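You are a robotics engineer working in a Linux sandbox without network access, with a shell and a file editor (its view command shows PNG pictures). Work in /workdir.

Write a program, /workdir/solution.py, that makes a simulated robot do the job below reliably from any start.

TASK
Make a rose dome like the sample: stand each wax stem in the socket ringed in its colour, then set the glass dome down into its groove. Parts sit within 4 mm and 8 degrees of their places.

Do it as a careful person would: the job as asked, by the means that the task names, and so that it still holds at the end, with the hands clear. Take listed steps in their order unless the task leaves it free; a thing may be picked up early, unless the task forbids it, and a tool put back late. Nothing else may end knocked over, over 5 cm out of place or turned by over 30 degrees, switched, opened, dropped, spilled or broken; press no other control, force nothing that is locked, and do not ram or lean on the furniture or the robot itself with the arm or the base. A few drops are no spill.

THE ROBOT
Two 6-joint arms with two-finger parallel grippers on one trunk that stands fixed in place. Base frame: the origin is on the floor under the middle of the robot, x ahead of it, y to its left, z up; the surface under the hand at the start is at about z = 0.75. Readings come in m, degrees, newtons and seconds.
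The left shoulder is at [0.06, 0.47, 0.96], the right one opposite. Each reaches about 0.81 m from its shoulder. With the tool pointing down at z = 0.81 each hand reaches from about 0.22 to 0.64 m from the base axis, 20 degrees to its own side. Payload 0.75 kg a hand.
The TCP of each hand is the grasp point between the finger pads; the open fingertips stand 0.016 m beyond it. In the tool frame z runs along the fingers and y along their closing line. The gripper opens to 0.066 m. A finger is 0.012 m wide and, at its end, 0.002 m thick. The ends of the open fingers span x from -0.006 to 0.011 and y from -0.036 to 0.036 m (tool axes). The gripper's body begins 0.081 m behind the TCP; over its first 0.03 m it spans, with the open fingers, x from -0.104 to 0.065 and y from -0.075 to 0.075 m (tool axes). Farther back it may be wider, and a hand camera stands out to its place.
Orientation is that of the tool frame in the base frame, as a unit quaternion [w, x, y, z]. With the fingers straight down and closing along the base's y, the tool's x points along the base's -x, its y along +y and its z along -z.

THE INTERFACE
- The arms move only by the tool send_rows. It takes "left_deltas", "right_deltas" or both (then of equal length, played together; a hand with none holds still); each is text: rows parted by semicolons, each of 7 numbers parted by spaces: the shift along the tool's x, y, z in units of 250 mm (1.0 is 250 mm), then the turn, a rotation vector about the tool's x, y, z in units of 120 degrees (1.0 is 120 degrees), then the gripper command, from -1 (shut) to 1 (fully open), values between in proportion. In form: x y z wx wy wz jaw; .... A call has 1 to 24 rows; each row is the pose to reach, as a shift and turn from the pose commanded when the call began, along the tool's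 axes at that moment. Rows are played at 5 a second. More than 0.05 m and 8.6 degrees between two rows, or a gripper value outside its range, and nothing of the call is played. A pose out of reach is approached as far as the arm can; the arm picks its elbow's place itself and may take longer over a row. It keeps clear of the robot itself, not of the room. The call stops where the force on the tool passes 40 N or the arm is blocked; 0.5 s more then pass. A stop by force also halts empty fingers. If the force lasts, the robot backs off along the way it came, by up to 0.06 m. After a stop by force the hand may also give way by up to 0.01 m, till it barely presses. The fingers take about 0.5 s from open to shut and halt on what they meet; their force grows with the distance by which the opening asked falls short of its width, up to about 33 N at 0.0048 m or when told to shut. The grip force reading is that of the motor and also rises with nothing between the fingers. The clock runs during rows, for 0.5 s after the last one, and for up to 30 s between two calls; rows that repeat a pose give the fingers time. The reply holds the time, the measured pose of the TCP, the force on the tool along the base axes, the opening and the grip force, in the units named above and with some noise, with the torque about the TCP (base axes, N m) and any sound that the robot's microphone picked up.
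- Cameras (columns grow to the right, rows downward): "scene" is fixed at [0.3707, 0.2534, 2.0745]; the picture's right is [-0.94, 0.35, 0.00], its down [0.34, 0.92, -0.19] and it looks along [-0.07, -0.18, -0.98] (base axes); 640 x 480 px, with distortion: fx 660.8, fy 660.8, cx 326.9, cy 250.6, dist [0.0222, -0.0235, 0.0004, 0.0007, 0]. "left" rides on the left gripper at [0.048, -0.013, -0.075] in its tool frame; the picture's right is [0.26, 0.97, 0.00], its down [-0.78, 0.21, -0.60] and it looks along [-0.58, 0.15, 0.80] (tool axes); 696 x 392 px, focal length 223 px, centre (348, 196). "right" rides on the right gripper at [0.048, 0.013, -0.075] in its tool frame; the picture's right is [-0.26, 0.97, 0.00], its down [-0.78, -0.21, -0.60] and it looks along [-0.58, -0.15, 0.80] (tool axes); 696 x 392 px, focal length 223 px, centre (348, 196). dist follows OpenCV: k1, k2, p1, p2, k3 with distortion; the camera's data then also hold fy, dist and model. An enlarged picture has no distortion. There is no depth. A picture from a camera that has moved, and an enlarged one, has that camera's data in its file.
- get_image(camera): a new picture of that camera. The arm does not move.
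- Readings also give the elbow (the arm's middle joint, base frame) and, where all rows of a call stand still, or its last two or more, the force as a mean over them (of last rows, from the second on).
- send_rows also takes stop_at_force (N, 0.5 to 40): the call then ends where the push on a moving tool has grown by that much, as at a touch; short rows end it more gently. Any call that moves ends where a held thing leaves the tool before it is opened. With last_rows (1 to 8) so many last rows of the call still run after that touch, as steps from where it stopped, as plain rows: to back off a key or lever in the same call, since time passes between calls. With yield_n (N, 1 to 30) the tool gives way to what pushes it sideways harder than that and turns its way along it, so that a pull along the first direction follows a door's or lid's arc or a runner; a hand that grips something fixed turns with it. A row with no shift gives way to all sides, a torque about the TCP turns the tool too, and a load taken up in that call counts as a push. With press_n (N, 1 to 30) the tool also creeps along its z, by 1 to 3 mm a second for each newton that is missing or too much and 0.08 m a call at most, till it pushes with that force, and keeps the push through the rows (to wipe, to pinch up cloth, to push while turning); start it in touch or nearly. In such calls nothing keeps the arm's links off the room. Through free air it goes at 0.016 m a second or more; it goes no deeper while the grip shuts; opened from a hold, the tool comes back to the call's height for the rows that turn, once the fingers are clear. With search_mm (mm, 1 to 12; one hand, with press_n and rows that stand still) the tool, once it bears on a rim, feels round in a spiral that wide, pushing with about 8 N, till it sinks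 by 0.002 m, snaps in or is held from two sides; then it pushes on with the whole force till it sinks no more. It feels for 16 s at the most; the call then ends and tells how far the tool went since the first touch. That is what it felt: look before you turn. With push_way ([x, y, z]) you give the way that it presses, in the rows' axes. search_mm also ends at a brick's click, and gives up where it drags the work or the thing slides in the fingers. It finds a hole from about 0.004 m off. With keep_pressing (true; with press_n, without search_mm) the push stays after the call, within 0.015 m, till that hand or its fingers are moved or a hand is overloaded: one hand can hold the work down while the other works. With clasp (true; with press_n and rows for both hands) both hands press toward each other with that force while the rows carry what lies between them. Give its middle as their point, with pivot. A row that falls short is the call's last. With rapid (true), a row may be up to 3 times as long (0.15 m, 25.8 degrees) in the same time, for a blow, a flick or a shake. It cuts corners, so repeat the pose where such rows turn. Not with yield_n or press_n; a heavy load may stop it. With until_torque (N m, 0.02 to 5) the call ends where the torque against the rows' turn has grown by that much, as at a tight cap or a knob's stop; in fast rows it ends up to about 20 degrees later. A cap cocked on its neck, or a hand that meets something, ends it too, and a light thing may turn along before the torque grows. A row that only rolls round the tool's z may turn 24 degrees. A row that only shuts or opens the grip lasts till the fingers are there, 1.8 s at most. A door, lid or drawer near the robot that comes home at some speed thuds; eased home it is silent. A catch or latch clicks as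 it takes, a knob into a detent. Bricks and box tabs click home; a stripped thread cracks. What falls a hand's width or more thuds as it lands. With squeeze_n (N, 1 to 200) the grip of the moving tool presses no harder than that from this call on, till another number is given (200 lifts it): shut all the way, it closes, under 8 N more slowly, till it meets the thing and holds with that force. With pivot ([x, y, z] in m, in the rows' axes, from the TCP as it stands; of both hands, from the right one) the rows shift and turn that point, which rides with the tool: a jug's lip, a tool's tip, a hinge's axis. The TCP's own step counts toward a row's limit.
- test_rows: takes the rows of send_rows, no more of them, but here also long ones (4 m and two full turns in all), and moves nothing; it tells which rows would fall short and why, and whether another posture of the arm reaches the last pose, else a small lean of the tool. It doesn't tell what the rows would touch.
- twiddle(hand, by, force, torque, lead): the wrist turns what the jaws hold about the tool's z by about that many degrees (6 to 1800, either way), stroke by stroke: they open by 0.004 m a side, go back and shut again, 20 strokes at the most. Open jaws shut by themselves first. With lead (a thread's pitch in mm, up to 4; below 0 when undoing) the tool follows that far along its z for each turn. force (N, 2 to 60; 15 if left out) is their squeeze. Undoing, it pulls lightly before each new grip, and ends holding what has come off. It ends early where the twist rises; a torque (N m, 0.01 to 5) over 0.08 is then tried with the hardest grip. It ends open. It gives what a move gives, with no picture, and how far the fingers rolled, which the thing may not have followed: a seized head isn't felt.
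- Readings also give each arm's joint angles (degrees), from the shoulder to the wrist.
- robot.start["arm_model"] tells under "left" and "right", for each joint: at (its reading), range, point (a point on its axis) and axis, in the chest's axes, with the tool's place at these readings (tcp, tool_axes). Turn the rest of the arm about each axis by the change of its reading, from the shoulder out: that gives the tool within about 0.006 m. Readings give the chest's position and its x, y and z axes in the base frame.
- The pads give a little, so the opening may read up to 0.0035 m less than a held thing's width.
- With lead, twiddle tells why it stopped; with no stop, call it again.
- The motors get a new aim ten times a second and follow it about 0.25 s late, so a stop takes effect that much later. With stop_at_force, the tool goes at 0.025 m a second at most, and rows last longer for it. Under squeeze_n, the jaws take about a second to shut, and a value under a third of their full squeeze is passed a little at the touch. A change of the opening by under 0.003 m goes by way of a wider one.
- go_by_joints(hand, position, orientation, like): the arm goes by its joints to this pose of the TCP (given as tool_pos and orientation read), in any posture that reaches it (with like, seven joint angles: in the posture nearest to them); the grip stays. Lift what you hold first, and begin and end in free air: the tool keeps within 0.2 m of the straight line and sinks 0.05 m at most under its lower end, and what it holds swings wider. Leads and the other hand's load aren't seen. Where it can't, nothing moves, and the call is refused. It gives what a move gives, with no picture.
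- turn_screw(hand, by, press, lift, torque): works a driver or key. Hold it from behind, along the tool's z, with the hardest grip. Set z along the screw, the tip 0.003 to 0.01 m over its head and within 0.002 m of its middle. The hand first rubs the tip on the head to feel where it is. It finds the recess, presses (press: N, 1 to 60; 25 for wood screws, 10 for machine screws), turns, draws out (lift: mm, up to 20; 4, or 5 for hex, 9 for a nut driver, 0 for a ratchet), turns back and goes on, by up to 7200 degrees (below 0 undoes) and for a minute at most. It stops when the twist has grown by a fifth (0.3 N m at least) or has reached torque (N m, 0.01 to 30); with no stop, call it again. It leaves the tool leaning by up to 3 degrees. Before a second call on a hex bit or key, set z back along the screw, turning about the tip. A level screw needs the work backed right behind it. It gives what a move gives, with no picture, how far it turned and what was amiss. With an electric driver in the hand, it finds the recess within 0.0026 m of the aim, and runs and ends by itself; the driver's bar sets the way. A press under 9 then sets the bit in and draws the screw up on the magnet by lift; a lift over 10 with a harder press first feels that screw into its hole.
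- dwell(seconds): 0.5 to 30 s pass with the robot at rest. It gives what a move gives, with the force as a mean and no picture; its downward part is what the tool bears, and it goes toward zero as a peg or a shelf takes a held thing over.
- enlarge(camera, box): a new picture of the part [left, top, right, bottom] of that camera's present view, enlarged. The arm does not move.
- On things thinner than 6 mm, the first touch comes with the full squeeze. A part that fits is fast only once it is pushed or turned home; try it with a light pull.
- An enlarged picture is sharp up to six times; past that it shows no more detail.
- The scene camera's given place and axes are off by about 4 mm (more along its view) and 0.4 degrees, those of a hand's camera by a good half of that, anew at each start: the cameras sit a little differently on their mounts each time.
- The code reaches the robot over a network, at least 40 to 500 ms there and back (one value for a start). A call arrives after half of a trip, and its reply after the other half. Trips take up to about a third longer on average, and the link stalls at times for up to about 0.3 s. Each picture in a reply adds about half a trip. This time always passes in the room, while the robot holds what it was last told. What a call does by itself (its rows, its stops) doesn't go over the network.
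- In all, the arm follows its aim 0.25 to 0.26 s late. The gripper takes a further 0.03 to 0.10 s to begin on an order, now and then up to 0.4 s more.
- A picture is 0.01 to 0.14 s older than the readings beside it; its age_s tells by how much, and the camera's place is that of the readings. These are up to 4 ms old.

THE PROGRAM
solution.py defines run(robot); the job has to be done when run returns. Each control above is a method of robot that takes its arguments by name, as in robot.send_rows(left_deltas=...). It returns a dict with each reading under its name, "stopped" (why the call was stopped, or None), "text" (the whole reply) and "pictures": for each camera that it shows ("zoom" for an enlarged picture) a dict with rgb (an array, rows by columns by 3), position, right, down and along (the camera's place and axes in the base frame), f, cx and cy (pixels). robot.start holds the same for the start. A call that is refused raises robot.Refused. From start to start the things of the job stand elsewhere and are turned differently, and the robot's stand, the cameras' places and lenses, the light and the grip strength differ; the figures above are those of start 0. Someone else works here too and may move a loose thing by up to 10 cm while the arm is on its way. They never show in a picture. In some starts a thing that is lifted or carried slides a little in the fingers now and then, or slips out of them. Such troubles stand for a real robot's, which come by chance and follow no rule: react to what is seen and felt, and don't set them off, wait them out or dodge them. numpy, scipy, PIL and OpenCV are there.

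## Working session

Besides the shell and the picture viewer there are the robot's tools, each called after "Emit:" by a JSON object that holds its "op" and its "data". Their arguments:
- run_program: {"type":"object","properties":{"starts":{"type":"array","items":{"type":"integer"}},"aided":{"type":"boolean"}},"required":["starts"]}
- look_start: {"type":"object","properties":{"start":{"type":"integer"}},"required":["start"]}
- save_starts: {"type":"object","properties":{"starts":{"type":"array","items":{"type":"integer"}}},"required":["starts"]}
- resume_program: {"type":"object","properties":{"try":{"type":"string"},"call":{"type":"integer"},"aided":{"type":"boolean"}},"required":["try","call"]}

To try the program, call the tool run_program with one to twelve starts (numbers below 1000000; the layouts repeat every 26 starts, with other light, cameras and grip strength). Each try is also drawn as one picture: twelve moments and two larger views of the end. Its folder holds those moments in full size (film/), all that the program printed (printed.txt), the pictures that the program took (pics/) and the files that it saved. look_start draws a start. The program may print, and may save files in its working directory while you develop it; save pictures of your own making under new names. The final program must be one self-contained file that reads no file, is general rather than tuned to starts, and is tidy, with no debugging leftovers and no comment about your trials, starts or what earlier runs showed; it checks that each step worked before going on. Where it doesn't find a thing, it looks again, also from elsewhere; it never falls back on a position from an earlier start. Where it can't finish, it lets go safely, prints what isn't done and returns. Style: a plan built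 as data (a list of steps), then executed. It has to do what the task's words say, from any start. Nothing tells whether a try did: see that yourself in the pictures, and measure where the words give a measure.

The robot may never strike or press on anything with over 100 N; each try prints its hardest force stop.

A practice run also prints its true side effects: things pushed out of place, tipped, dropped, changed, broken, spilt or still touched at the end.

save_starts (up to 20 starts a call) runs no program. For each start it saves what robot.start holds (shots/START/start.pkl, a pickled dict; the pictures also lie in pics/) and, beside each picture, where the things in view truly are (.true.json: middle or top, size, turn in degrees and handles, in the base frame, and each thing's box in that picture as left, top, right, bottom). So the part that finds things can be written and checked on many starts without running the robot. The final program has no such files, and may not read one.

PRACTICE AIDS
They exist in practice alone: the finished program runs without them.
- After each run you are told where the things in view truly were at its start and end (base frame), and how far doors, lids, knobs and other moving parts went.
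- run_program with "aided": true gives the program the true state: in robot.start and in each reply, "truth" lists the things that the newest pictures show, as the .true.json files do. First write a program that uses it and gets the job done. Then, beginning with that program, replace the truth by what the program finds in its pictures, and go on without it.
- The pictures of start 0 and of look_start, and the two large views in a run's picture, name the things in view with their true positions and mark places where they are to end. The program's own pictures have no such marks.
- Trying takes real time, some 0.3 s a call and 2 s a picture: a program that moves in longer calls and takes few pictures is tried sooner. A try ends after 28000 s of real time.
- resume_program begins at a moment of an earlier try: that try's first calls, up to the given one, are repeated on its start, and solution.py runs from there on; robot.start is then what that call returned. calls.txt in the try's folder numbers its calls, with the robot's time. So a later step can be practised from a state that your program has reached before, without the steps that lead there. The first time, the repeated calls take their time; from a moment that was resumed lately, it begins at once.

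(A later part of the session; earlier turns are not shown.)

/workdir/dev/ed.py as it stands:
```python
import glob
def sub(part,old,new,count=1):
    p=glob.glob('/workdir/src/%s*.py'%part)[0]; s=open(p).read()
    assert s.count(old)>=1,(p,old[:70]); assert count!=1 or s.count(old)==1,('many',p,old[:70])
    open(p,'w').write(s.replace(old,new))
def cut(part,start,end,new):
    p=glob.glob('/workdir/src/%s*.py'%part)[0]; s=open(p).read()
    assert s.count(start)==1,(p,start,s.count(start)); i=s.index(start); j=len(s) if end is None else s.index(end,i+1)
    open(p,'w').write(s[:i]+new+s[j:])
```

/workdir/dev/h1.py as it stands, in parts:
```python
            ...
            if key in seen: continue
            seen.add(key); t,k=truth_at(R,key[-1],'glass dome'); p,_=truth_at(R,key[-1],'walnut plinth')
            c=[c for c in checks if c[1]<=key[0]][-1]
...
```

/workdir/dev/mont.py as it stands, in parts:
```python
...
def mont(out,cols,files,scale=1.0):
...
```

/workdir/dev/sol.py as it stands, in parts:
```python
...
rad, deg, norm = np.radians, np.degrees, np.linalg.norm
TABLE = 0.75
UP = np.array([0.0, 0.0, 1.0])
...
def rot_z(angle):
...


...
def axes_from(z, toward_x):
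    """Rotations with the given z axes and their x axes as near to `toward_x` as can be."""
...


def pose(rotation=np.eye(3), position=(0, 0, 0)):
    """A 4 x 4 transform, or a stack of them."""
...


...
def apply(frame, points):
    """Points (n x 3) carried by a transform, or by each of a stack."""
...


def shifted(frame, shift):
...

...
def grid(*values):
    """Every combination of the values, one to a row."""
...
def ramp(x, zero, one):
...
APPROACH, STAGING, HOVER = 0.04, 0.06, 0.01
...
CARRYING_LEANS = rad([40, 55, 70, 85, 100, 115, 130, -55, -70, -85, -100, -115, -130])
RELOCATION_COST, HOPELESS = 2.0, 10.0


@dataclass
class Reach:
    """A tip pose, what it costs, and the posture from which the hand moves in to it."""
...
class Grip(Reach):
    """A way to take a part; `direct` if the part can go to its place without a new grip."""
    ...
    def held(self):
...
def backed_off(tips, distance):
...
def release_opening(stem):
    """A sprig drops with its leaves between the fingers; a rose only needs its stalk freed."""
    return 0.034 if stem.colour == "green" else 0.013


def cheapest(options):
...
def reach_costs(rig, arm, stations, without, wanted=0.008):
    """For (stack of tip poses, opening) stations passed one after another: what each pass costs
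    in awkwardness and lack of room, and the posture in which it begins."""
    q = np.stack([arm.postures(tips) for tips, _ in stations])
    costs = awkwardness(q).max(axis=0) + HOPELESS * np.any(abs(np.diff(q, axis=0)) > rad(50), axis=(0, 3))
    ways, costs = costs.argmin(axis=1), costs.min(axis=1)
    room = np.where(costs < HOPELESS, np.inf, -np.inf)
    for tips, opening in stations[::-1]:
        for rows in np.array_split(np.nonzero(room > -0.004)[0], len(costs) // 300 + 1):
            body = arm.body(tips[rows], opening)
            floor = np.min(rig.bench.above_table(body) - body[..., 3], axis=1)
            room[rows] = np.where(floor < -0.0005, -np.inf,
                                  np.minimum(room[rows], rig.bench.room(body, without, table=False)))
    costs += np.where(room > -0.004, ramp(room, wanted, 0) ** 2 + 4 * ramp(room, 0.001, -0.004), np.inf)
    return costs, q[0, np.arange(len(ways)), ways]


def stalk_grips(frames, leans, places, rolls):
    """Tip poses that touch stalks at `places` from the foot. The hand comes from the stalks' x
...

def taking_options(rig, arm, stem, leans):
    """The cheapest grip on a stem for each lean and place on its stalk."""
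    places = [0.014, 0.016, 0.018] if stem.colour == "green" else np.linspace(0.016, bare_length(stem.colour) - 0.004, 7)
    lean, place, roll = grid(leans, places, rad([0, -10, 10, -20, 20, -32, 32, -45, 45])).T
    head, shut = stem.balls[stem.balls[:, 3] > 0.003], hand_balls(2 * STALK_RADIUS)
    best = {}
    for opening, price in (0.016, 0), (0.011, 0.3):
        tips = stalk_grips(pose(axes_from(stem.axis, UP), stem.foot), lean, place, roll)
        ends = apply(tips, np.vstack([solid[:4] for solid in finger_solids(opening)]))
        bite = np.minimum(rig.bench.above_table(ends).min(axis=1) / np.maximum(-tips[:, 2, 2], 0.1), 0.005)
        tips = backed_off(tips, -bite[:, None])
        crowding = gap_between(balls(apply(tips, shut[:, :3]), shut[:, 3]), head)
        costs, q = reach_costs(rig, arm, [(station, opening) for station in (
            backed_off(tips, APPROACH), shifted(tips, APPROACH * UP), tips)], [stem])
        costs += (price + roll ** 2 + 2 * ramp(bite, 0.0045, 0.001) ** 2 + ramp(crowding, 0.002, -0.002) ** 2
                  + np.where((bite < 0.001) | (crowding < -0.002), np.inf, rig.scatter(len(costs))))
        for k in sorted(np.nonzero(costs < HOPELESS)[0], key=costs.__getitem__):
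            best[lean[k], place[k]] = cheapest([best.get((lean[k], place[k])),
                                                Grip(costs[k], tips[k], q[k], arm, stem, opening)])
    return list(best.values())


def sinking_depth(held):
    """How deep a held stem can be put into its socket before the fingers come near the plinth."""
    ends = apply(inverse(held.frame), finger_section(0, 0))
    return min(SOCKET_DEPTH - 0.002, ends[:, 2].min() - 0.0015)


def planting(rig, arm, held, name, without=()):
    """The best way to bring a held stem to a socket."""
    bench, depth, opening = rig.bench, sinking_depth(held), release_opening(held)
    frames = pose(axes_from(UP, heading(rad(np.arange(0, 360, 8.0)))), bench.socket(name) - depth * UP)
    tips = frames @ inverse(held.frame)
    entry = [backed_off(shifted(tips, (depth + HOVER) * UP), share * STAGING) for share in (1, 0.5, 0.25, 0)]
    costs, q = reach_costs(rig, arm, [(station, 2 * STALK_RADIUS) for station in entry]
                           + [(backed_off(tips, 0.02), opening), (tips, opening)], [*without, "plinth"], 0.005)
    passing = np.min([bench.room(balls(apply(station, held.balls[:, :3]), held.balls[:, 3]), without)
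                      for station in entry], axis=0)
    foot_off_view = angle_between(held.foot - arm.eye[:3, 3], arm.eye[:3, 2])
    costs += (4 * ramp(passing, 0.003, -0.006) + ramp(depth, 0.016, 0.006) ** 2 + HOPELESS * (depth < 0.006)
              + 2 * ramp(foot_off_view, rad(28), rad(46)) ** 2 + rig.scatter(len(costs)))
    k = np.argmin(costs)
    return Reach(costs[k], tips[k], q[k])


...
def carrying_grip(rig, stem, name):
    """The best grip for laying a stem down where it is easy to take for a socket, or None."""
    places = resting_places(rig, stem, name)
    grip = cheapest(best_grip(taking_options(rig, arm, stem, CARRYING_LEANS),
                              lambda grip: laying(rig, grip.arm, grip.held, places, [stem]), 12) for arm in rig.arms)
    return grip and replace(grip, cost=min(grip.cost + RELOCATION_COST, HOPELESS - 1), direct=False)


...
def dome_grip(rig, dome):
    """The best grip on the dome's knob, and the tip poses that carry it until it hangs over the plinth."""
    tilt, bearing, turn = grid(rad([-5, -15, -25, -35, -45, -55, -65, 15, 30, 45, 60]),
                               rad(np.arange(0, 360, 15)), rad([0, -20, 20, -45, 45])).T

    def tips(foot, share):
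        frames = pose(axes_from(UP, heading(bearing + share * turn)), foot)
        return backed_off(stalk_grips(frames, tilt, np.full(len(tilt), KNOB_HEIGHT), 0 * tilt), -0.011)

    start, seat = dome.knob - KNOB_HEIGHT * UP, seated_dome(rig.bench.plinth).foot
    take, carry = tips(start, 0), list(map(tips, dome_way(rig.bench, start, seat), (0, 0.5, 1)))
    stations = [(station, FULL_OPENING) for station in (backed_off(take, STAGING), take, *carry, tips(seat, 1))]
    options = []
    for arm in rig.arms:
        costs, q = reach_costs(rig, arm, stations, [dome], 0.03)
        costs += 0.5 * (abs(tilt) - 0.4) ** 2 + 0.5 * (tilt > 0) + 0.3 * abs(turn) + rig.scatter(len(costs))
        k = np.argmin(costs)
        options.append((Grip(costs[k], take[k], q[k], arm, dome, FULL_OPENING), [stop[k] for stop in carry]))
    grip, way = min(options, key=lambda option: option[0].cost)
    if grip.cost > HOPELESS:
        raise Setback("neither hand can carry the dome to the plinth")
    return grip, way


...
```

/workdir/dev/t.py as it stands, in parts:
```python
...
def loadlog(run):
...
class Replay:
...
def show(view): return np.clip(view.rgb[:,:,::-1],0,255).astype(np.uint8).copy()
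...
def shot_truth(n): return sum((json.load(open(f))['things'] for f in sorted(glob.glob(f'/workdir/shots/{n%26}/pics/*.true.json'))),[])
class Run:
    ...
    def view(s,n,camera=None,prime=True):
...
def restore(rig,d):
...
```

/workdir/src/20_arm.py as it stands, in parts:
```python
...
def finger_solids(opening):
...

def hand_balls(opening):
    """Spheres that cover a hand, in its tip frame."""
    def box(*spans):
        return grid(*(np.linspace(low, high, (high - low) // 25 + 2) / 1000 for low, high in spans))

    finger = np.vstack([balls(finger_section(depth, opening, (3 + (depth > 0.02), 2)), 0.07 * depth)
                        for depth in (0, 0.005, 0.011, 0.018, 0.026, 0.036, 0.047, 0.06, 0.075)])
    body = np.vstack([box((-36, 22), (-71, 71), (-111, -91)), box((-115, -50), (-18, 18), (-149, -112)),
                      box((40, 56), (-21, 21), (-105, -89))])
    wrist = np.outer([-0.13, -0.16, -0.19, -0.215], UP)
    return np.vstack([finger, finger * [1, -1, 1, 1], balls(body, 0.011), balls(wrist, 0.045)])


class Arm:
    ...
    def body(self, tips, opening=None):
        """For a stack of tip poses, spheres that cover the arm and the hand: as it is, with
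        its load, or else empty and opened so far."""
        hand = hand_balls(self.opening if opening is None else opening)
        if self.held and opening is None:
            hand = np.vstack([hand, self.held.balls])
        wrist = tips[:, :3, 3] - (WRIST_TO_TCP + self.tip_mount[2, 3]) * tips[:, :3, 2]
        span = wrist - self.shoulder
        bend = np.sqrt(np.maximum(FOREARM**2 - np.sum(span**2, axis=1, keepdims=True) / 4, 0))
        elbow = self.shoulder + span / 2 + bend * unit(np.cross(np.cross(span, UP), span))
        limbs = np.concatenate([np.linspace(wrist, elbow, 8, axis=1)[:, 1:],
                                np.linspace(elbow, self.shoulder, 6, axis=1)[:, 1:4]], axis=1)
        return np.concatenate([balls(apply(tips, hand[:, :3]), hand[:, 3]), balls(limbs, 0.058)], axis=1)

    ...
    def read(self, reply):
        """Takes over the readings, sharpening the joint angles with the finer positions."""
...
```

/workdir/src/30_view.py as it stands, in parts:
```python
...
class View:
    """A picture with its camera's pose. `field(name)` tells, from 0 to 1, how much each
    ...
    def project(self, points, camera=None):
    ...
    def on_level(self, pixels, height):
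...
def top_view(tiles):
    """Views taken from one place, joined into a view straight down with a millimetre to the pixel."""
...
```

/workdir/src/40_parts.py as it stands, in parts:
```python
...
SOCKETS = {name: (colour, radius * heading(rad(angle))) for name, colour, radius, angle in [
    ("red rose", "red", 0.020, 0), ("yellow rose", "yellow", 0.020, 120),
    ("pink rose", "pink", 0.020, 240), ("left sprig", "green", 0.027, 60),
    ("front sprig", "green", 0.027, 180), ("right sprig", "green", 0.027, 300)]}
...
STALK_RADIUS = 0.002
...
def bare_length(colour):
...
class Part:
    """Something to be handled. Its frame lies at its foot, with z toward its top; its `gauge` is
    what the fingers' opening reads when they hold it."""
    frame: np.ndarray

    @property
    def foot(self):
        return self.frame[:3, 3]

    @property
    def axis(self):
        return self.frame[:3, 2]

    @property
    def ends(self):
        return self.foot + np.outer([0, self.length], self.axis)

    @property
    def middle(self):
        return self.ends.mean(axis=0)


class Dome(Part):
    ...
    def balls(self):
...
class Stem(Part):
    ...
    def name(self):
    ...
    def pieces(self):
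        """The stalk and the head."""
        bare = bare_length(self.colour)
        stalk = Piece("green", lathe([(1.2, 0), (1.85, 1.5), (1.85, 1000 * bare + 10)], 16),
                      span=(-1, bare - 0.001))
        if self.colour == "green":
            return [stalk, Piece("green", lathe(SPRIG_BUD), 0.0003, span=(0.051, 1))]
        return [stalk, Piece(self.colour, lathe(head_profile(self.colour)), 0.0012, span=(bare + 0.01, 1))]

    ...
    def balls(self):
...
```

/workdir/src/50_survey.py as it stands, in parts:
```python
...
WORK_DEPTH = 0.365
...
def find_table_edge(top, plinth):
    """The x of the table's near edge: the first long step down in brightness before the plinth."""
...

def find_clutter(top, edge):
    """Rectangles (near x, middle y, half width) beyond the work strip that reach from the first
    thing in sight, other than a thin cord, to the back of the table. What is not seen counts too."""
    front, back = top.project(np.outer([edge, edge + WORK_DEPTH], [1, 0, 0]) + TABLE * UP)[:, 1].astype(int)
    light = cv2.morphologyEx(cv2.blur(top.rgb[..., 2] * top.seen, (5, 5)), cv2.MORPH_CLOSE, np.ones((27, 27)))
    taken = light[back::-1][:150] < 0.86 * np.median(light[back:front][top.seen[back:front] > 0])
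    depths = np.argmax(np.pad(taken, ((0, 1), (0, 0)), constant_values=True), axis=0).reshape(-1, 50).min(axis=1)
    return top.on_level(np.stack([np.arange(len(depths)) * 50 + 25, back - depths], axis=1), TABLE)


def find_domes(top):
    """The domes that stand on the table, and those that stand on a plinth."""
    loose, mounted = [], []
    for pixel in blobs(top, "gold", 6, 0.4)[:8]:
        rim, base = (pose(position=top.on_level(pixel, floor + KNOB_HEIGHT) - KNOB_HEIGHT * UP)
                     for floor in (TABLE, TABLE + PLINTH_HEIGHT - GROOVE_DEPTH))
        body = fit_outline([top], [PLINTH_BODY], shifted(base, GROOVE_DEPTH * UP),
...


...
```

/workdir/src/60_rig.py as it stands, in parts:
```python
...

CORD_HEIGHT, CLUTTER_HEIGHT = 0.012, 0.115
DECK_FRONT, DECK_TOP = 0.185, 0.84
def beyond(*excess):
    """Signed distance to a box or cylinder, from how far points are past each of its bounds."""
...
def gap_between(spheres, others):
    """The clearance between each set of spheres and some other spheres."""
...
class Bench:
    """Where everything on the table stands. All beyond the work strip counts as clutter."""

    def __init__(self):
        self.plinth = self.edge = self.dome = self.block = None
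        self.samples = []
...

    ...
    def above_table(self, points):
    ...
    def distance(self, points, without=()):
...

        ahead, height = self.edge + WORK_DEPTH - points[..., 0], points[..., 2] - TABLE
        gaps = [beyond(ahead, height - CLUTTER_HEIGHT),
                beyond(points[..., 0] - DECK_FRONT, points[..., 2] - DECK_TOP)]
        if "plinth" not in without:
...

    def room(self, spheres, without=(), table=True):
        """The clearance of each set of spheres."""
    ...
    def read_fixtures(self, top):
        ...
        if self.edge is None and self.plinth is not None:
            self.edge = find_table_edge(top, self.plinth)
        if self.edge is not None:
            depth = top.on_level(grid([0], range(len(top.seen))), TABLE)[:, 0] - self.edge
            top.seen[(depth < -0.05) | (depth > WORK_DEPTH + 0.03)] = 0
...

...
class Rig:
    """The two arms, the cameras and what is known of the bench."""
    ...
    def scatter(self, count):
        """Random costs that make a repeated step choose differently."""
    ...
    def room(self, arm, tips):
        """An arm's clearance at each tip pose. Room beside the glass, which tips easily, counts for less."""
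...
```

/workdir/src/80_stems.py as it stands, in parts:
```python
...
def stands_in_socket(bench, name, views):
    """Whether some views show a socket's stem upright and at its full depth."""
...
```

View /workdir/dev/m.png

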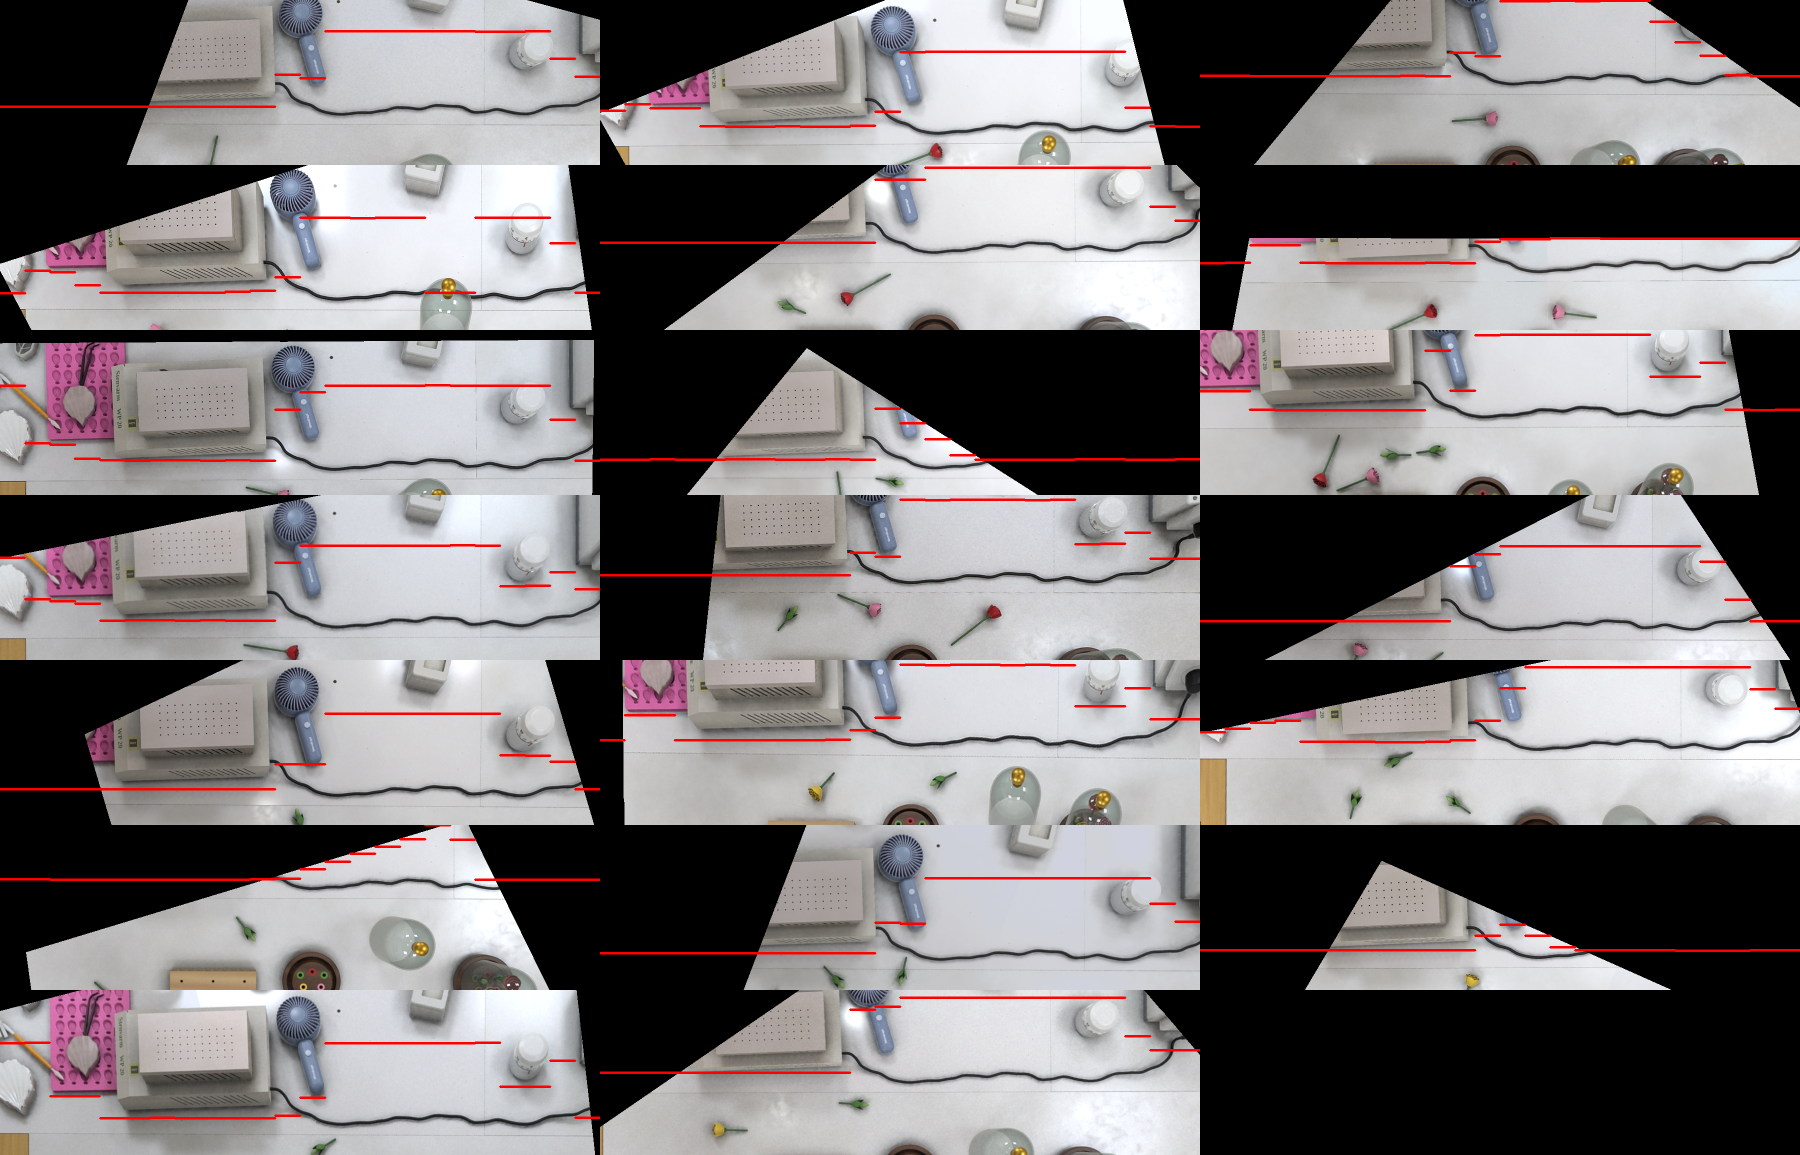

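```bash
cd /workdir; cat > /tmp/e.py <<'EOF'
exec(open('/workdir/dev/ed.py').read())
cut('50','def find_clutter','def find_domes','''def find_clutter(top, edge):
    """A line (y values, x values) behind the work strip, beyond which bulky things stand or
    nothing is seen."""
    front, back = top.project(np.outer([edge, edge + WORK_DEPTH], [1, 0, 0]) + TABLE * UP)[:, 1].astype(int)
    light = cv2.morphologyEx(cv2.blur(top.rgb[..., 2] * top.seen, (5, 5)), cv2.MORPH_CLOSE, np.ones((27, 27)))
    taken = light[back::-1][:150] < 0.86 * np.median(light[back:front][top.seen[back:front] > 0])
    rows = back - np.argmax(np.pad(taken, ((0, 1), (0, 0)), constant_values=True), axis=0)
    x, y, _ = top.on_level(list(enumerate(rows))[::-5], TABLE).T
    return y, np.min(x + 1.5 * abs(y[:, None] - y), axis=1)


''')
sub('60','CORD_HEIGHT, CLUTTER_HEIGHT = 0.012, 0.115','CORD_HEIGHT, ODDMENT_HEIGHT, CLUTTER_HEIGHT = 0.012, 0.05, 0.115')
sub('60','''        gaps = [beyond(ahead, height - CLUTTER_HEIGHT),
''','''        gaps = [beyond(ahead - 0.01, height - CORD_HEIGHT), beyond(ahead + 0.03, height - ODDMENT_HEIGHT),
                beyond(np.interp(points[..., 1], *self.clutter) - points[..., 0], height - CLUTTER_HEIGHT),
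''')
sub('60','self.plinth = self.edge = self.dome','self.plinth = self.edge = self.clutter = self.dome')
sub('60','''            self.edge = find_table_edge(top, self.plinth)
''','''            self.edge = find_table_edge(top, self.plinth)
            self.clutter = find_clutter(top, self.edge)
''')
sub('60','''"""Where everything on the table stands. All beyond the work strip counts as clutter."""''','''"""Where everything on the table stands. Behind the work strip, low things are taken to lie everywhere."""''')
EOF
python3 /tmp/e.py
cat > dev/k3.py <<'EOF'
exec(open('/workdir/dev/t.py').read())
T=pickle.load(open('/tmp/tops.pkl','rb')); B={}
for run,(rgb,cam,f,c,seen,edge) in T.items():
    top=View(rgb.astype(np.float32),cam,f,*c); top.seen=seen.astype(np.float32)
    LOG,N=loadlog(run); checks=[e for e in N if e[0]=='check']; d=checks[0][2]; loose=d['bench']['loose']; d['bench']['clutter']=find_clutter(top,edge)
    fits=[e for e in N if e[0]=='fit' and len(e[1])==2 and len(e[2])==2 and e[2][0]['material']=='green' and e[5].min()>.35]
    for i,(fr,col) in enumerate(loose):
        s=Stem(fr,col)
        for e in fits:
            if e[2][1]['material']==col and norm((Stem(e[4],col).middle-s.middle)[:2])<.015: loose[i]=(e[4],col); break
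    B[run]=d
pickle.dump(B,open('/tmp/benches.pkl','wb'))
EOF
python3 dev/k3.py
cat > dev/k4.py <<'EOF'
exec(open('/workdir/dev/t.py').read())
import time
B=pickle.load(open('/tmp/benches.pkl','rb'))
def rigof(run):
    import copy as cp
    rig=Rig(Replay(run)); restore(rig,cp.deepcopy(B[run])); return rig
def short(g): return '  -  ' if g is None else '%s%s%.1f'%('d' if g.direct else 'C',g.arm.name[0],g.cost)
if __name__=='__main__':
  for run in list(B)[int(sys.argv[1])::2]:
    rig=rigof(run); b=rig.bench; line=''; t=time.time()
    for s in b.loose:
        out=[]
        for planted in set(),{'red rose','pink rose'}:
            b.planted=planted-{s.colour+' rose'}
            out.append(short(cheapest(g for a in rig.arms for g in taking_options(rig,a,s,CARRYING_LEANS))))
        line+=' | %s %s %s'%(s.colour[0],*out)
    print('%2d'%(int(run.split('start')[1])%26),line,'%.0fs'%(time.time()-t),flush=True)
EOF
python3 dev/k4.py 0 > /tmp/o0 & python3 dev/k4.py 1; wait; cat /tmp/o0
```

```text
 1  | r dl0.0 dl0.0 | y dl0.0 dl0.0 | p dl0.0 dl0.0 | g dl0.0 dl0.0 | g dl1.1 dl1.1 | g dl0.0 dl0.0 9s
13  | r dr0.0 dr0.0 | y dr0.0 dr0.0 | p dl0.0 dl0.0 | g dl0.0 dl0.1 | g dl0.0 dl0.0 | g dl0.6 dl0.6 9s
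18  | r dl0.0 dl0.0 | y dr0.0 dr0.0 | p dr0.0 dr0.0 | g dl0.1 dl0.1 | g dl0.0 dl0.0 | g dl2.1 dl2.1 9s
 6  | r dl0.0 dl0.0 | y dl0.1 dl0.1 | p dl0.0 dl0.0 | g dl0.0 dl0.0 | g dl0.0 dl0.0 | g dl0.8 dl0.8 8s
 3  | r dl0.1 dl0.1 | y dl0.1 dl0.1 | p dr0.0 dr0.0 | g dl0.0 dl0.0 | g dl0.0 dl0.0 | g dl0.0 dl0.0 8s
 5  | r dl0.0 dl0.0 | y dl0.0 dl0.0 | p dl0.0 dl0.0 | g dl0.0 dl0.3 | g dl0.2 dl0.2 | g   -     -   8s
 8  | r dl0.0 dl0.0 | y dl0.0 dl0.0 | p dl0.0 dl0.0 | g dl0.1 dl0.1 | g dr0.0 dr0.0 | g   -     -   8s
11  | r dl0.0 dl0.0 | y dl4.2 dl4.2 | p dl0.6 dl0.6 | g dr0.0 dr0.0 | g dl3.0 dl3.0 | g dr0.0 dr0.1 8s
17  | r dl0.0 dl0.0 | y dl0.0 dl0.0 | p dl0.0 dl0.0 | g dr0.1 dr0.1 | g dl0.4 dl0.4 | g dl0.0 dl0.0 9s
24  | r dr0.0 dr0.0 | y dl0.0 dl0.0 | p dl0.0 dl0.0 | g dr0.0 dr0.0 | g dl1.7 dl1.7 | g dl0.0 dl0.0 8s
 0  | r dl0.0 dl0.0 | y dr0.0 dr0.0 | p dl0.0 dl0.0 | g dl0.1 dl0.1 | g dl0.0 dl0.0 | g dr0.0 dl0.1 10s
12  | r dl0.0 dr0.0 | y dl0.0 dl0.0 | p dl0.1 dl0.1 | g dl0.1 dl0.1 | g dl0.0 dl0.0 | g dl0.0 dl0.0 8s
14  | r dl0.0 dl0.0 | y dl0.0 dl0.0 | p dl0.0 dl0.0 | g dr0.0 dr0.0 | g dl0.4 dl0.4 | g dl0.0 dl0.0 8s
22  | r dl0.0 dl0.0 | y dl0.0 dl0.0 | p dl0.1 dl0.1 | g dl0.2 dl0.2 | g dl0.6 dl0.6 | g dr0.0 dr0.2 7s
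 2  | r dl0.0 dl0.0 | y dl0.0 dl0.0 | p dl0.0 dl0.0 | g dl0.9 dl0.9 | g dl0.3 dl0.3 | g dl0.2 dl0.2 8s
 4  | r dr0.3 dr0.3 | y dl0.0 dl0.0 | p dl0.3 dl0.3 | g dl0.5 dl1.3 | g dl0.1 dl0.1 | g dl0.1 dl0.1 6s
 7  | r dl0.0 dl0.0 | y dl0.0 dl0.0 | p dl0.0 dl0.0 | g dl0.3 dl0.3 | g dl0.1 dl0.1 | g dr2.1 dl5.4 8s
 9  | r dl0.0 dl0.0 | y dl0.0 dl0.0 | p dl0.0 dl0.0 | g dl0.0 dl0.0 | g dl2.4 dl2.4 | g dl0.4 dl0.4 10s
16  | r dr0.3 dr0.3 | y dl0.0 dl0.0 | p dl0.0 dl0.0 | g   -     -   | g dl0.1 dl0.1 | g dl1.6 dl1.6 6s
21  | r dl0.0 dl0.0 | y dl0.0 dl0.0 | p dl0.0 dl0.0 | g dl0.1 dl0.1 | g dl2.1 dl2.1 | g dl1.0 dr1.6 9s
```

```bash
cd /workdir; cat > /tmp/e.py <<'EOF'
exec(open('/workdir/dev/ed.py').read())
cut('70','def taking_options','def sinking_depth','''def taking_options(rig, arm, stem, leans, low_places=()):
    """The cheapest grip on a stem for each lean and place on its stalk. Where the fingers cannot
    stand square to the stalk they stand askew, and swivel the stem as they close."""
    places = np.linspace(0.016, bare_length(stem.colour) - 0.004, 7) if stem.is_rose else [0.014, 0.016, 0.018]
    lean, place, roll = grid(leans, [*low_places, *places], rad([0, -10, 10, -20, 20, -32, 32, -45, 45])).T
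    square = stalk_grips(pose(axes_from(stem.axis, UP), stem.foot), lean, place, roll)
    best = {}
    for opening, skew, price in OPENINGS:
        if any(grip.cost < price - 0.3 for grip in best.values()):
            break
        tips = pose(rot_z(rad(skew)) @ square[:, :3, :3], square[:, :3, 3])
        ends = apply(tips, np.vstack([solid[:4] for solid in finger_solids(opening)]))
        bite = np.minimum(rig.bench.above_table(ends).min(axis=1) / np.maximum(-tips[:, 2, 2], 0.1), 0.005)
        tips = backed_off(tips, -bite[:, None])
        crowding = gap_between(carry(backed_off(square, -bite[:, None]), hand_balls(2 * STALK_RADIUS)),
                               stem.balls[stem.balls[:, 3] > 0.003])
        if skew:
            crowding = np.minimum(crowding, gap_between(carry(tips, hand_balls(opening)), stem.balls) - 0.001)
        costs, q = reach_costs(rig, arm, [(station, opening) for station in (
            backed_off(tips, APPROACH), shifted(tips, APPROACH * UP), tips)], [stem])
        costs += (price + roll ** 2 + 2 * ramp(bite, 0.0045, 0.001) ** 2 + ramp(crowding, 0.002, -0.002) ** 2
                  + ramp(place, 0.014, 0.004) + rig.scatter(len(costs)))
        for k in np.nonzero((costs < HOPELESS) & (bite > 0.001) & (crowding > -0.002))[0]:
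            best[lean[k], place[k]] = cheapest([best.get((lean[k], place[k])),
                                                Grip(costs[k], tips[k], q[k], arm, stem, opening)])
    return list(best.values())


''')
sub('70','RELOCATION_COST, HOPELESS = 2.0, 10.0\n','''RELOCATION_COST, HOPELESS = 2.0, 10.0

# Ways to straddle a stalk: the fingers' opening, their skew in degrees, and a price.
OPENINGS = [(0.016, 0, 0.0), (0.011, 0, 0.3), (0.017, -20, 0.9), (0.017, 20, 0.9), (0.024, -38, 1.6), (0.024, 38, 1.6)]
''')
sub('70','taking_options(rig, arm, stem, CARRYING_LEANS),','taking_options(rig, arm, stem, CARRYING_LEANS, (0.006, 0.01)),')
sub('70','''    passing = np.min([bench.room(balls(apply(station, held.balls[:, :3]), held.balls[:, 3]), without)
                      for station in entry], axis=0)''','''    passing = np.min([bench.room(carry(station, held.balls), without) for station in entry], axis=0)''')
sub('70','''0.034 if stem.colour == "green" else 0.013''','''0.013 if stem.is_rose else 0.034''')
sub('70','''take, carry = tips(start, 0)''','''take, stops = tips(start, 0)''')
sub('70','''take, *carry, tips''','''take, *stops, tips''')
sub('70','''for stop in carry]''','''for stop in stops]''')
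sub('20','def hand_balls','''def carry(frames, spheres):
    """Spheres carried by a transform, or by each of a stack."""
    return balls(apply(frames, spheres[:, :3]), spheres[:, 3])


def hand_balls''')
sub('20','balls(apply(tips, hand[:, :3]), hand[:, 3])','carry(tips, hand)')
sub('40','''    @property
    def length(self):
        return STEM''','''    @property
    def is_rose(self):
        return self.colour != "green"

    @property
    def length(self):
        return STEM''')
sub('40','''        if self.colour == "green":
            return [stalk''','''        if not self.is_rose:
            return [stalk''')
cut('70','    for tips, opening in stations[::-1]:','    costs += np.where(room > -0.004','''    for index, (tips, opening) in reversed(list(enumerate(stations))):
        for rows in np.array_split(np.nonzero(room > -0.004)[0], len(costs) // 300 + 1):
            body = arm.body(tips[rows], opening)
            floor = np.min(rig.bench.above_table(body) - body[..., 3], axis=1)
            gap = rig.bench.room(body, without, table=False) - (0.007 if index == 0 else 0)
            room[rows] = np.where(floor < -0.0005, -np.inf, np.minimum(room[rows], gap))
''')
sub('70','''    in awkwardness and lack of room, and the posture in which it begins."""''','''    in awkwardness and lack of room, and the posture in which it begins. The first station is
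    reached by a swing, and needs more room."""''')
EOF
python3 /tmp/e.py; sed -i 's/CARRYING_LEANS)/CARRYING_LEANS,(.006,.01))/' dev/k4.py; python3 dev/k4.py 0 > /tmp/o0 & python3 dev/k4.py 1; wait; cat /tmp/o0
```

```text
 1  | r dl0.0 dl0.0 | y dl0.0 dl0.0 | p dl0.0 dl0.0 | g dl0.0 dl0.0 | g dl1.1 dl1.1 | g dl0.0 dl0.0 13s
13  | r dr0.0 dr0.1 | y dr0.0 dr0.0 | p dl0.0 dl0.0 | g dl0.0 dl0.2 | g dl0.0 dl0.0 | g dl0.6 dl0.6 17s
18  | r dl0.0 dl0.0 | y dr0.0 dr0.0 | p dr0.0 dr0.0 | g dl0.1 dl0.1 | g dl0.0 dl0.0 | g dl2.1 dl2.1 20s
 6  | r dl0.0 dl0.0 | y dl0.1 dl0.1 | p dl0.0 dl0.0 | g dl0.0 dl0.0 | g dl0.0 dl0.0 | g dl0.8 dl0.8 20s
 3  | r dl0.1 dl0.1 | y dl0.1 dl0.1 | p dr0.0 dr0.0 | g dl0.0 dl0.0 | g dl0.0 dl0.0 | g dl0.0 dl0.0 16s
 5  | r dl0.0 dl0.0 | y dl0.0 dl0.0 | p dl0.0 dl0.0 | g dl0.0 dl0.3 | g dl0.2 dl0.2 | g dl2.1 dl2.1 20s
 8  | r dl0.0 dl0.0 | y dl0.0 dl0.0 | p dl0.0 dl0.0 | g dl0.1 dl0.1 | g dr0.0 dr0.0 | g   -     -   14s
11  | r dl0.0 dl0.0 | y dl4.2 dl4.2 | p dl0.6 dl0.6 | g dr0.0 dr0.0 | g dl3.0 dl3.0 | g dr0.0 dr0.1 25s
17  | r dl0.0 dl0.0 | y dl0.0 dl0.0 | p dl0.0 dl0.0 | g dr0.1 dr0.1 | g dl0.4 dl0.4 | g dl0.0 dl0.0 15s
24  | r dr0.0 dr0.0 | y dl0.0 dl0.0 | p dl0.0 dl0.0 | g dr0.0 dr0.0 | g dl1.7 dl1.7 | g dl0.0 dl0.0 14s
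 0  | r dl0.0 dl0.0 | y dr0.0 dr0.0 | p dl0.0 dl0.0 | g dl0.1 dl0.1 | g dl0.0 dl0.0 | g dr0.0 dl0.1 14s
12  | r dl0.0 dr0.0 | y dl0.0 dl0.0 | p dl0.1 dl0.1 | g dl0.1 dl0.1 | g dl0.0 dl0.0 | g dl0.0 dl0.0 15s
14  | r dl0.0 dl0.0 | y dl0.0 dl0.0 | p dl0.0 dl0.0 | g dr0.0 dr0.0 | g dl0.4 dl0.4 | g dl0.0 dl0.0 18s
22  | r dl0.0 dl0.0 | y dl0.0 dl0.0 | p dl0.1 dl0.1 | g dl0.2 dl0.2 | g dl0.6 dl0.6 | g dr0.0 dr0.2 18s
 2  | r dl0.0 dl0.0 | y dl0.0 dl0.0 | p dl0.0 dl0.0 | g dl0.9 dl0.9 | g dl0.3 dl0.3 | g dl0.2 dl0.2 19s
 4  | r dr0.3 dr0.3 | y dl0.0 dl0.0 | p dl0.3 dl0.3 | g dl0.5 dl1.3 | g dl0.1 dl0.1 | g dl0.1 dl0.1 16s
 7  | r dl0.0 dl0.0 | y dl0.0 dl0.0 | p dl0.0 dl0.0 | g dl0.3 dl0.3 | g dl0.1 dl0.1 | g dr2.1 dl6.5 18s
 9  | r dl0.0 dl0.0 | y dl0.0 dl0.0 | p dl0.0 dl0.0 | g dl0.0 dl0.0 | g dl2.4 dl2.4 | g dl0.4 dl0.4 18s
16  | r dr0.3 dr0.3 | y dl0.0 dl0.0 | p dl0.0 dl0.0 | g dl3.2 dl3.2 | g dl0.1 dl0.1 | g dl1.6 dl1.6 17s
21  | r dl0.0 dl0.0 | y dl0.0 dl0.0 | p dl0.0 dl0.0 | g dl0.1 dl0.1 | g dl2.1 dl2.1 | g dl1.0 dr1.4 16s
```

```bash
cd /workdir; cat > /tmp/x.py <<'EOF'
__name__='x'
exec(open('/workdir/dev/k4.py').read())
rig=rigof('runs/019_start34'); b=rig.bench
for s in b.loose: print(s.colour,s.foot,s.axis)
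print(b.dome.foot)
for n in range(26):
    t={}
    for x in shot_truth(n): t.setdefault(x['name'],[]).append(x['centre'])
    d=t.get('glass dome',[[9,9,9]])[0]; p=t.get('walnut plinth',[[9,9,9]])[0]
    st=sorted((round(float(norm(np.subtract(c,d)[:2])),3),k[:5]) for k in t for c in t[k] if 'stem' in k or 'sprig' in k)
    print(n,'plinth',p[:2],'dome',d[:2],st[:1])
EOF
python3 /tmp/x.py; grep survey runs/019_start34/trace.txt | head -3
```

```text
red [0.2907 0.2682 0.7427] [ 0.9765 -0.0718  0.2033]
yellow [0.6254 0.1837 0.752 ] [-0.7775  0.5966  0.1991]
pink [0.4025 0.1133 0.751 ] [ 0.068  -0.9848  0.1596]
green [0.4521 0.42   0.7516] [ 0.7056 -0.6881  0.169 ]
green [ 0.4058 -0.0587  0.7517] [-0.9699  0.1221  0.2105]
green [ 0.6285 -0.0632  0.752 ] [-0.4912  0.8507  0.1871]
[ 0.5685 -0.084   0.75  ]
0 plinth [0.445, -0.02] dome [0.491, -0.17] [(0.142, 'yello')]
1 plinth [0.395, -0.02] dome [0.491, -0.226] [(0.249, 'red w')]
2 plinth [0.495, 0.08] dome [0.465, -0.086] [(0.304, 'green')]
3 plinth [0.395, -0.02] dome [0.343, -0.219] [(0.147, 'pink ')]
4 plinth [0.495, 0.03] dome [0.433, -0.171] [(0.172, 'red w')]
5 plinth [0.395, 0.03] dome [0.398, -0.145] [(0.17, 'green')]
6 plinth [0.395, -0.02] dome [0.374, -0.187] [(0.309, 'green')]
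7 plinth [0.395, -0.02] dome [0.37, -0.195] [(0.13, 'red w')]
8 plinth [0.495, 0.03] dome [0.533, -0.17] [(0.156, 'green')]
9 plinth [0.495, -0.02] dome [0.521, -0.199] [(0.335, 'red w')]
10 plinth [0.395, -0.02] dome [0.326, -0.149] [(0.146, 'green')]
11 plinth [0.545, 0.03] dome [0.626, -0.136] [(0.166, 'green')]
12 plinth [0.495, 0.03] dome [0.505, -0.134] [(0.168, 'red w')]
13 plinth [0.395, -0.02] dome [0.508, -0.234] [(0.132, 'red w')]
14 plinth [0.495, -0.02] dome [0.448, -0.194] [(0.203, 'green')]
15 plinth [0.495, 0.08] dome [0.481, -0.104] [(0.227, 'green')]
16 plinth [0.395, -0.02] dome [0.329, -0.207] [(0.092, 'red w')]
17 plinth [0.395, -0.02] dome [0.321, -0.222] [(0.189, 'green')]
18 plinth [0.445, -0.02] dome [0.36, -0.213] [(0.181, 'yello')]
19 plinth [0.445, 0.03] dome [0.358, -0.152] [(0.148, 'red w')]
20 plinth [0.445, -0.02] dome [0.444, -0.189] [(0.177, 'green')]
21 plinth [0.395, -0.02] dome [0.338, -0.216] [(0.115, 'green')]
22 plinth [0.395, -0.02] dome [0.488, -0.176] [(0.166, 'green')]
23 plinth [0.495, -0.02] dome [0.543, -0.217] [(0.266, 'green')]
24 plinth [0.495, 0.03] dome [0.537, -0.139] [(0.126, 'red w')]
25 plinth [0.395, -0.02] dome [0.37, -0.218] [(0.219, 'red w')]
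[10 10] survey [498.7  27.4] dome [ 535.6 -174.7] [('r', 345, 263), ('y', 598, 204), ('p', 404, 66), ('g', 612, -36), ('g', 471, 401), ('g', 374, -54)]
[56 86] survey [498.7  27.5] dome [ 535.6 -174.6] [('r', 345, 263), ('y', 598, 204), ('p', 404, 66), ('g', 611, -35), ('g', 471, 401), ('g', 374, -54)]
[103 159] survey [498.7  27.4] dome [568.5 -84. ] [('r', 345, 263), ('y', 598, 204), ('p', 404, 66), ('g', 471, 401), ('g', 374, -54), ('g', 613, -36)]
```

```bash
cd /workdir; cat > /tmp/x.py <<'EOF'
exec(open('/workdir/dev/t.py').read())
D=pickle.load(open('/tmp/domes.pkl','rb'))
for o in D:
    if o['kind']=='seated' and o['run'][-2:]=='43':
        vs=[]
        for rgb,cam,f,c,seen in o['views']:
            v=View(rgb.astype(np.float32),cam,f,*c); v.seen=seen.astype(np.float32); vs.append(v)
        b=Bench(); b.plinth=o['plinth']; b.planted=set(SOCKETS)
        print(o['key'],[int(stands_in_socket(b,n,vs)) for n in SOCKETS],[int(stands_in_socket(b,n,vs[-1:])) for n in SOCKETS])
EOF
python3 /tmp/x.py; grep -n "SOUND\|setback\|COVER\|survey" runs/019_start43/trace.txt | tail -22 | cut -c1-150
```

```text
(730, 738) [1, 1, 1, 1, 1, 1] [1, 1, 1, 0, 1, 1]
(730, 738, 748) [1, 1, 1, 1, 0, 1] [1, 1, 1, 1, 0, 0]
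(730, 738, 748, 758) [1, 1, 1, 1, 0, 1] [0, 1, 1, 1, 1, 1]
(763, 767) [1, 1, 1, 1, 1, 1] [1, 1, 1, 1, 1, 0]
(787, 796) [1, 1, 1, 1, 1, 1] [1, 1, 1, 0, 0, 1]
(787, 796, 805) [1, 1, 1, 1, 1, 1] [0, 1, 1, 1, 0, 0]
(787, 796, 805, 815) [1, 1, 1, 1, 1, 1] [1, 0, 1, 1, 0, 1]
(818, 824) [1, 1, 1, 0, 1, 1] [1, 1, 1, 1, 1, 0]
(842, 850) [1, 1, 1, 1, 1, 1] [1, 1, 1, 0, 1, 1]
(842, 850, 858) [1, 1, 1, 1, 1, 1] [0, 1, 1, 1, 0, 0]
(842, 850, 858, 866) [1, 1, 1, 1, 1, 1] [0, 1, 1, 1, 0, 1]
(872, 876) [1, 1, 1, 1, 1, 0] [1, 1, 1, 1, 0, 1]
(896, 906) [1, 1, 1, 1, 1, 1] [1, 1, 1, 0, 0, 1]
(896, 906, 918) [1, 1, 1, 1, 1, 1] [0, 1, 1, 1, 0, 0]
(896, 906, 918, 930) [1, 1, 1, 1, 1, 1] [1, 1, 1, 1, 0, 1]
(933, 937) [1, 1, 1, 1, 0, 1] [1, 1, 1, 1, 0, 0]
132:[427 629] survey [401.3 -24.4] dome [ 328.1 -229. ] [('y', 519, 114), ('g', 490, 251)]
159:[505 743] survey [401.2 -24.4] dome [ 328.1 -229. ] [('y', 519, 114)]
170:[541 798] survey [401.2 -24.4] dome [ 328.1 -229. ] [('y', 490, 180)]
197:[599 894] COVER
198:[613 911] survey [401.  -24.1] dome [ 328.1 -229. ] []
227:[667 989]   setback: the dome does not go down into its groove
236:[688 1027] COVER
237:[694 1029] survey [401.2 -24. ] dome [ 323.7 -226.7] []
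243:[711 1059] SOUND heard thud
245:[711 1059]   setback: the right arm was stopped in row 15 (right hand): the held thing left the tool; the commanded pose is now the measured one
247:[718 1068] COVER
248:[724 1071] survey [401.2 -24. ] dome [398.1 -14.9] []
258:[767 1131]   setback: the dome is not where it was seen
260:[775 1143] COVER
261:[781 1145] survey [401.2 -24. ] dome [398.1 -15.7] []
271:[824 1205]   setback: the dome is not where it was seen
273:[830 1214] COVER
274:[836 1216] survey [401.2 -24. ] dome [398.1 -14.9] []
284:[876 1273]   setback: the dome is not where it was seen
286:[884 1284] COVER
287:[890 1287] survey [401.2 -24. ] dome [398.1 -15.7] []
297:[937 1358]   setback: the dome is not where it was seen
```

```bash
cd /workdir; cat > /tmp/x.py <<'EOF'
exec(open('/workdir/dev/t.py').read())
ims=[]
for s,n in (43,724),(43,781):
    R=Run('019_start%d'%s); top=top_view([R.view(k) for k in range(n-3,n+1)]); ims.append(show(top))
    print([t for t in R.log[n][2]['truth'] if 'dome' in t['name']])
mont('dev/m.png',1,ims,.8)
print(R.log[711][2]['text'][:700])
EOF
python3 /tmp/x.py
```

```text
[{'name': 'glass dome', 'centre': [0.544, -0.13, 0.797], 'size': [0.094, 0.092, 0.167], 'yaw': 48.0, 'tilt': 90, 'foot_top_z': [0.74, 0.854]}]
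[{'name': 'glass dome', 'centre': [0.544, -0.13, 0.797], 'size': [0.094, 0.092, 0.167], 'yaw': 48.0, 'tilt': 90, 'foot_top_z': [0.74, 0.854]}]
t: 1059.3
left_tool_pos: [0.2387, 0.5947, 1.1357]
left_orientation: [0.0, -0.3, 0.954, 0.001]
left_ft_force: [0.1, -0.5, -0.1]
left_wrist_torque: [0.0, 0.03, -0.02]
left_opening: 0.0655
left_finger_force: 0.0
left_joint angles: [-34.8, -24.8, 0.0, 99.7, -0.1, 105.1, 0.1]
left_elbow: [0.001, 0.429, 1.2569]
right_tool_pos: [0.3126, -0.2212, 1.0488]
right_orientation: [-0.048, 0.945, 0.245, 0.211]
right_ft_force: [2.0, 1.9, 2.3]
right_wrist_torque: [-0.09, 0.16, -0.04]
right_opening: 0.0
right_finger_force: 26.4
right_joint angles: [49.7, -15.6, 0.0, 112.3, -10.6, 60.3, -156.1]
right_elbow: [0.0451, -0.488, 1.265]
right joints allow a turn about the tool's z of: [330.0, -20.0]
chest position: [
```

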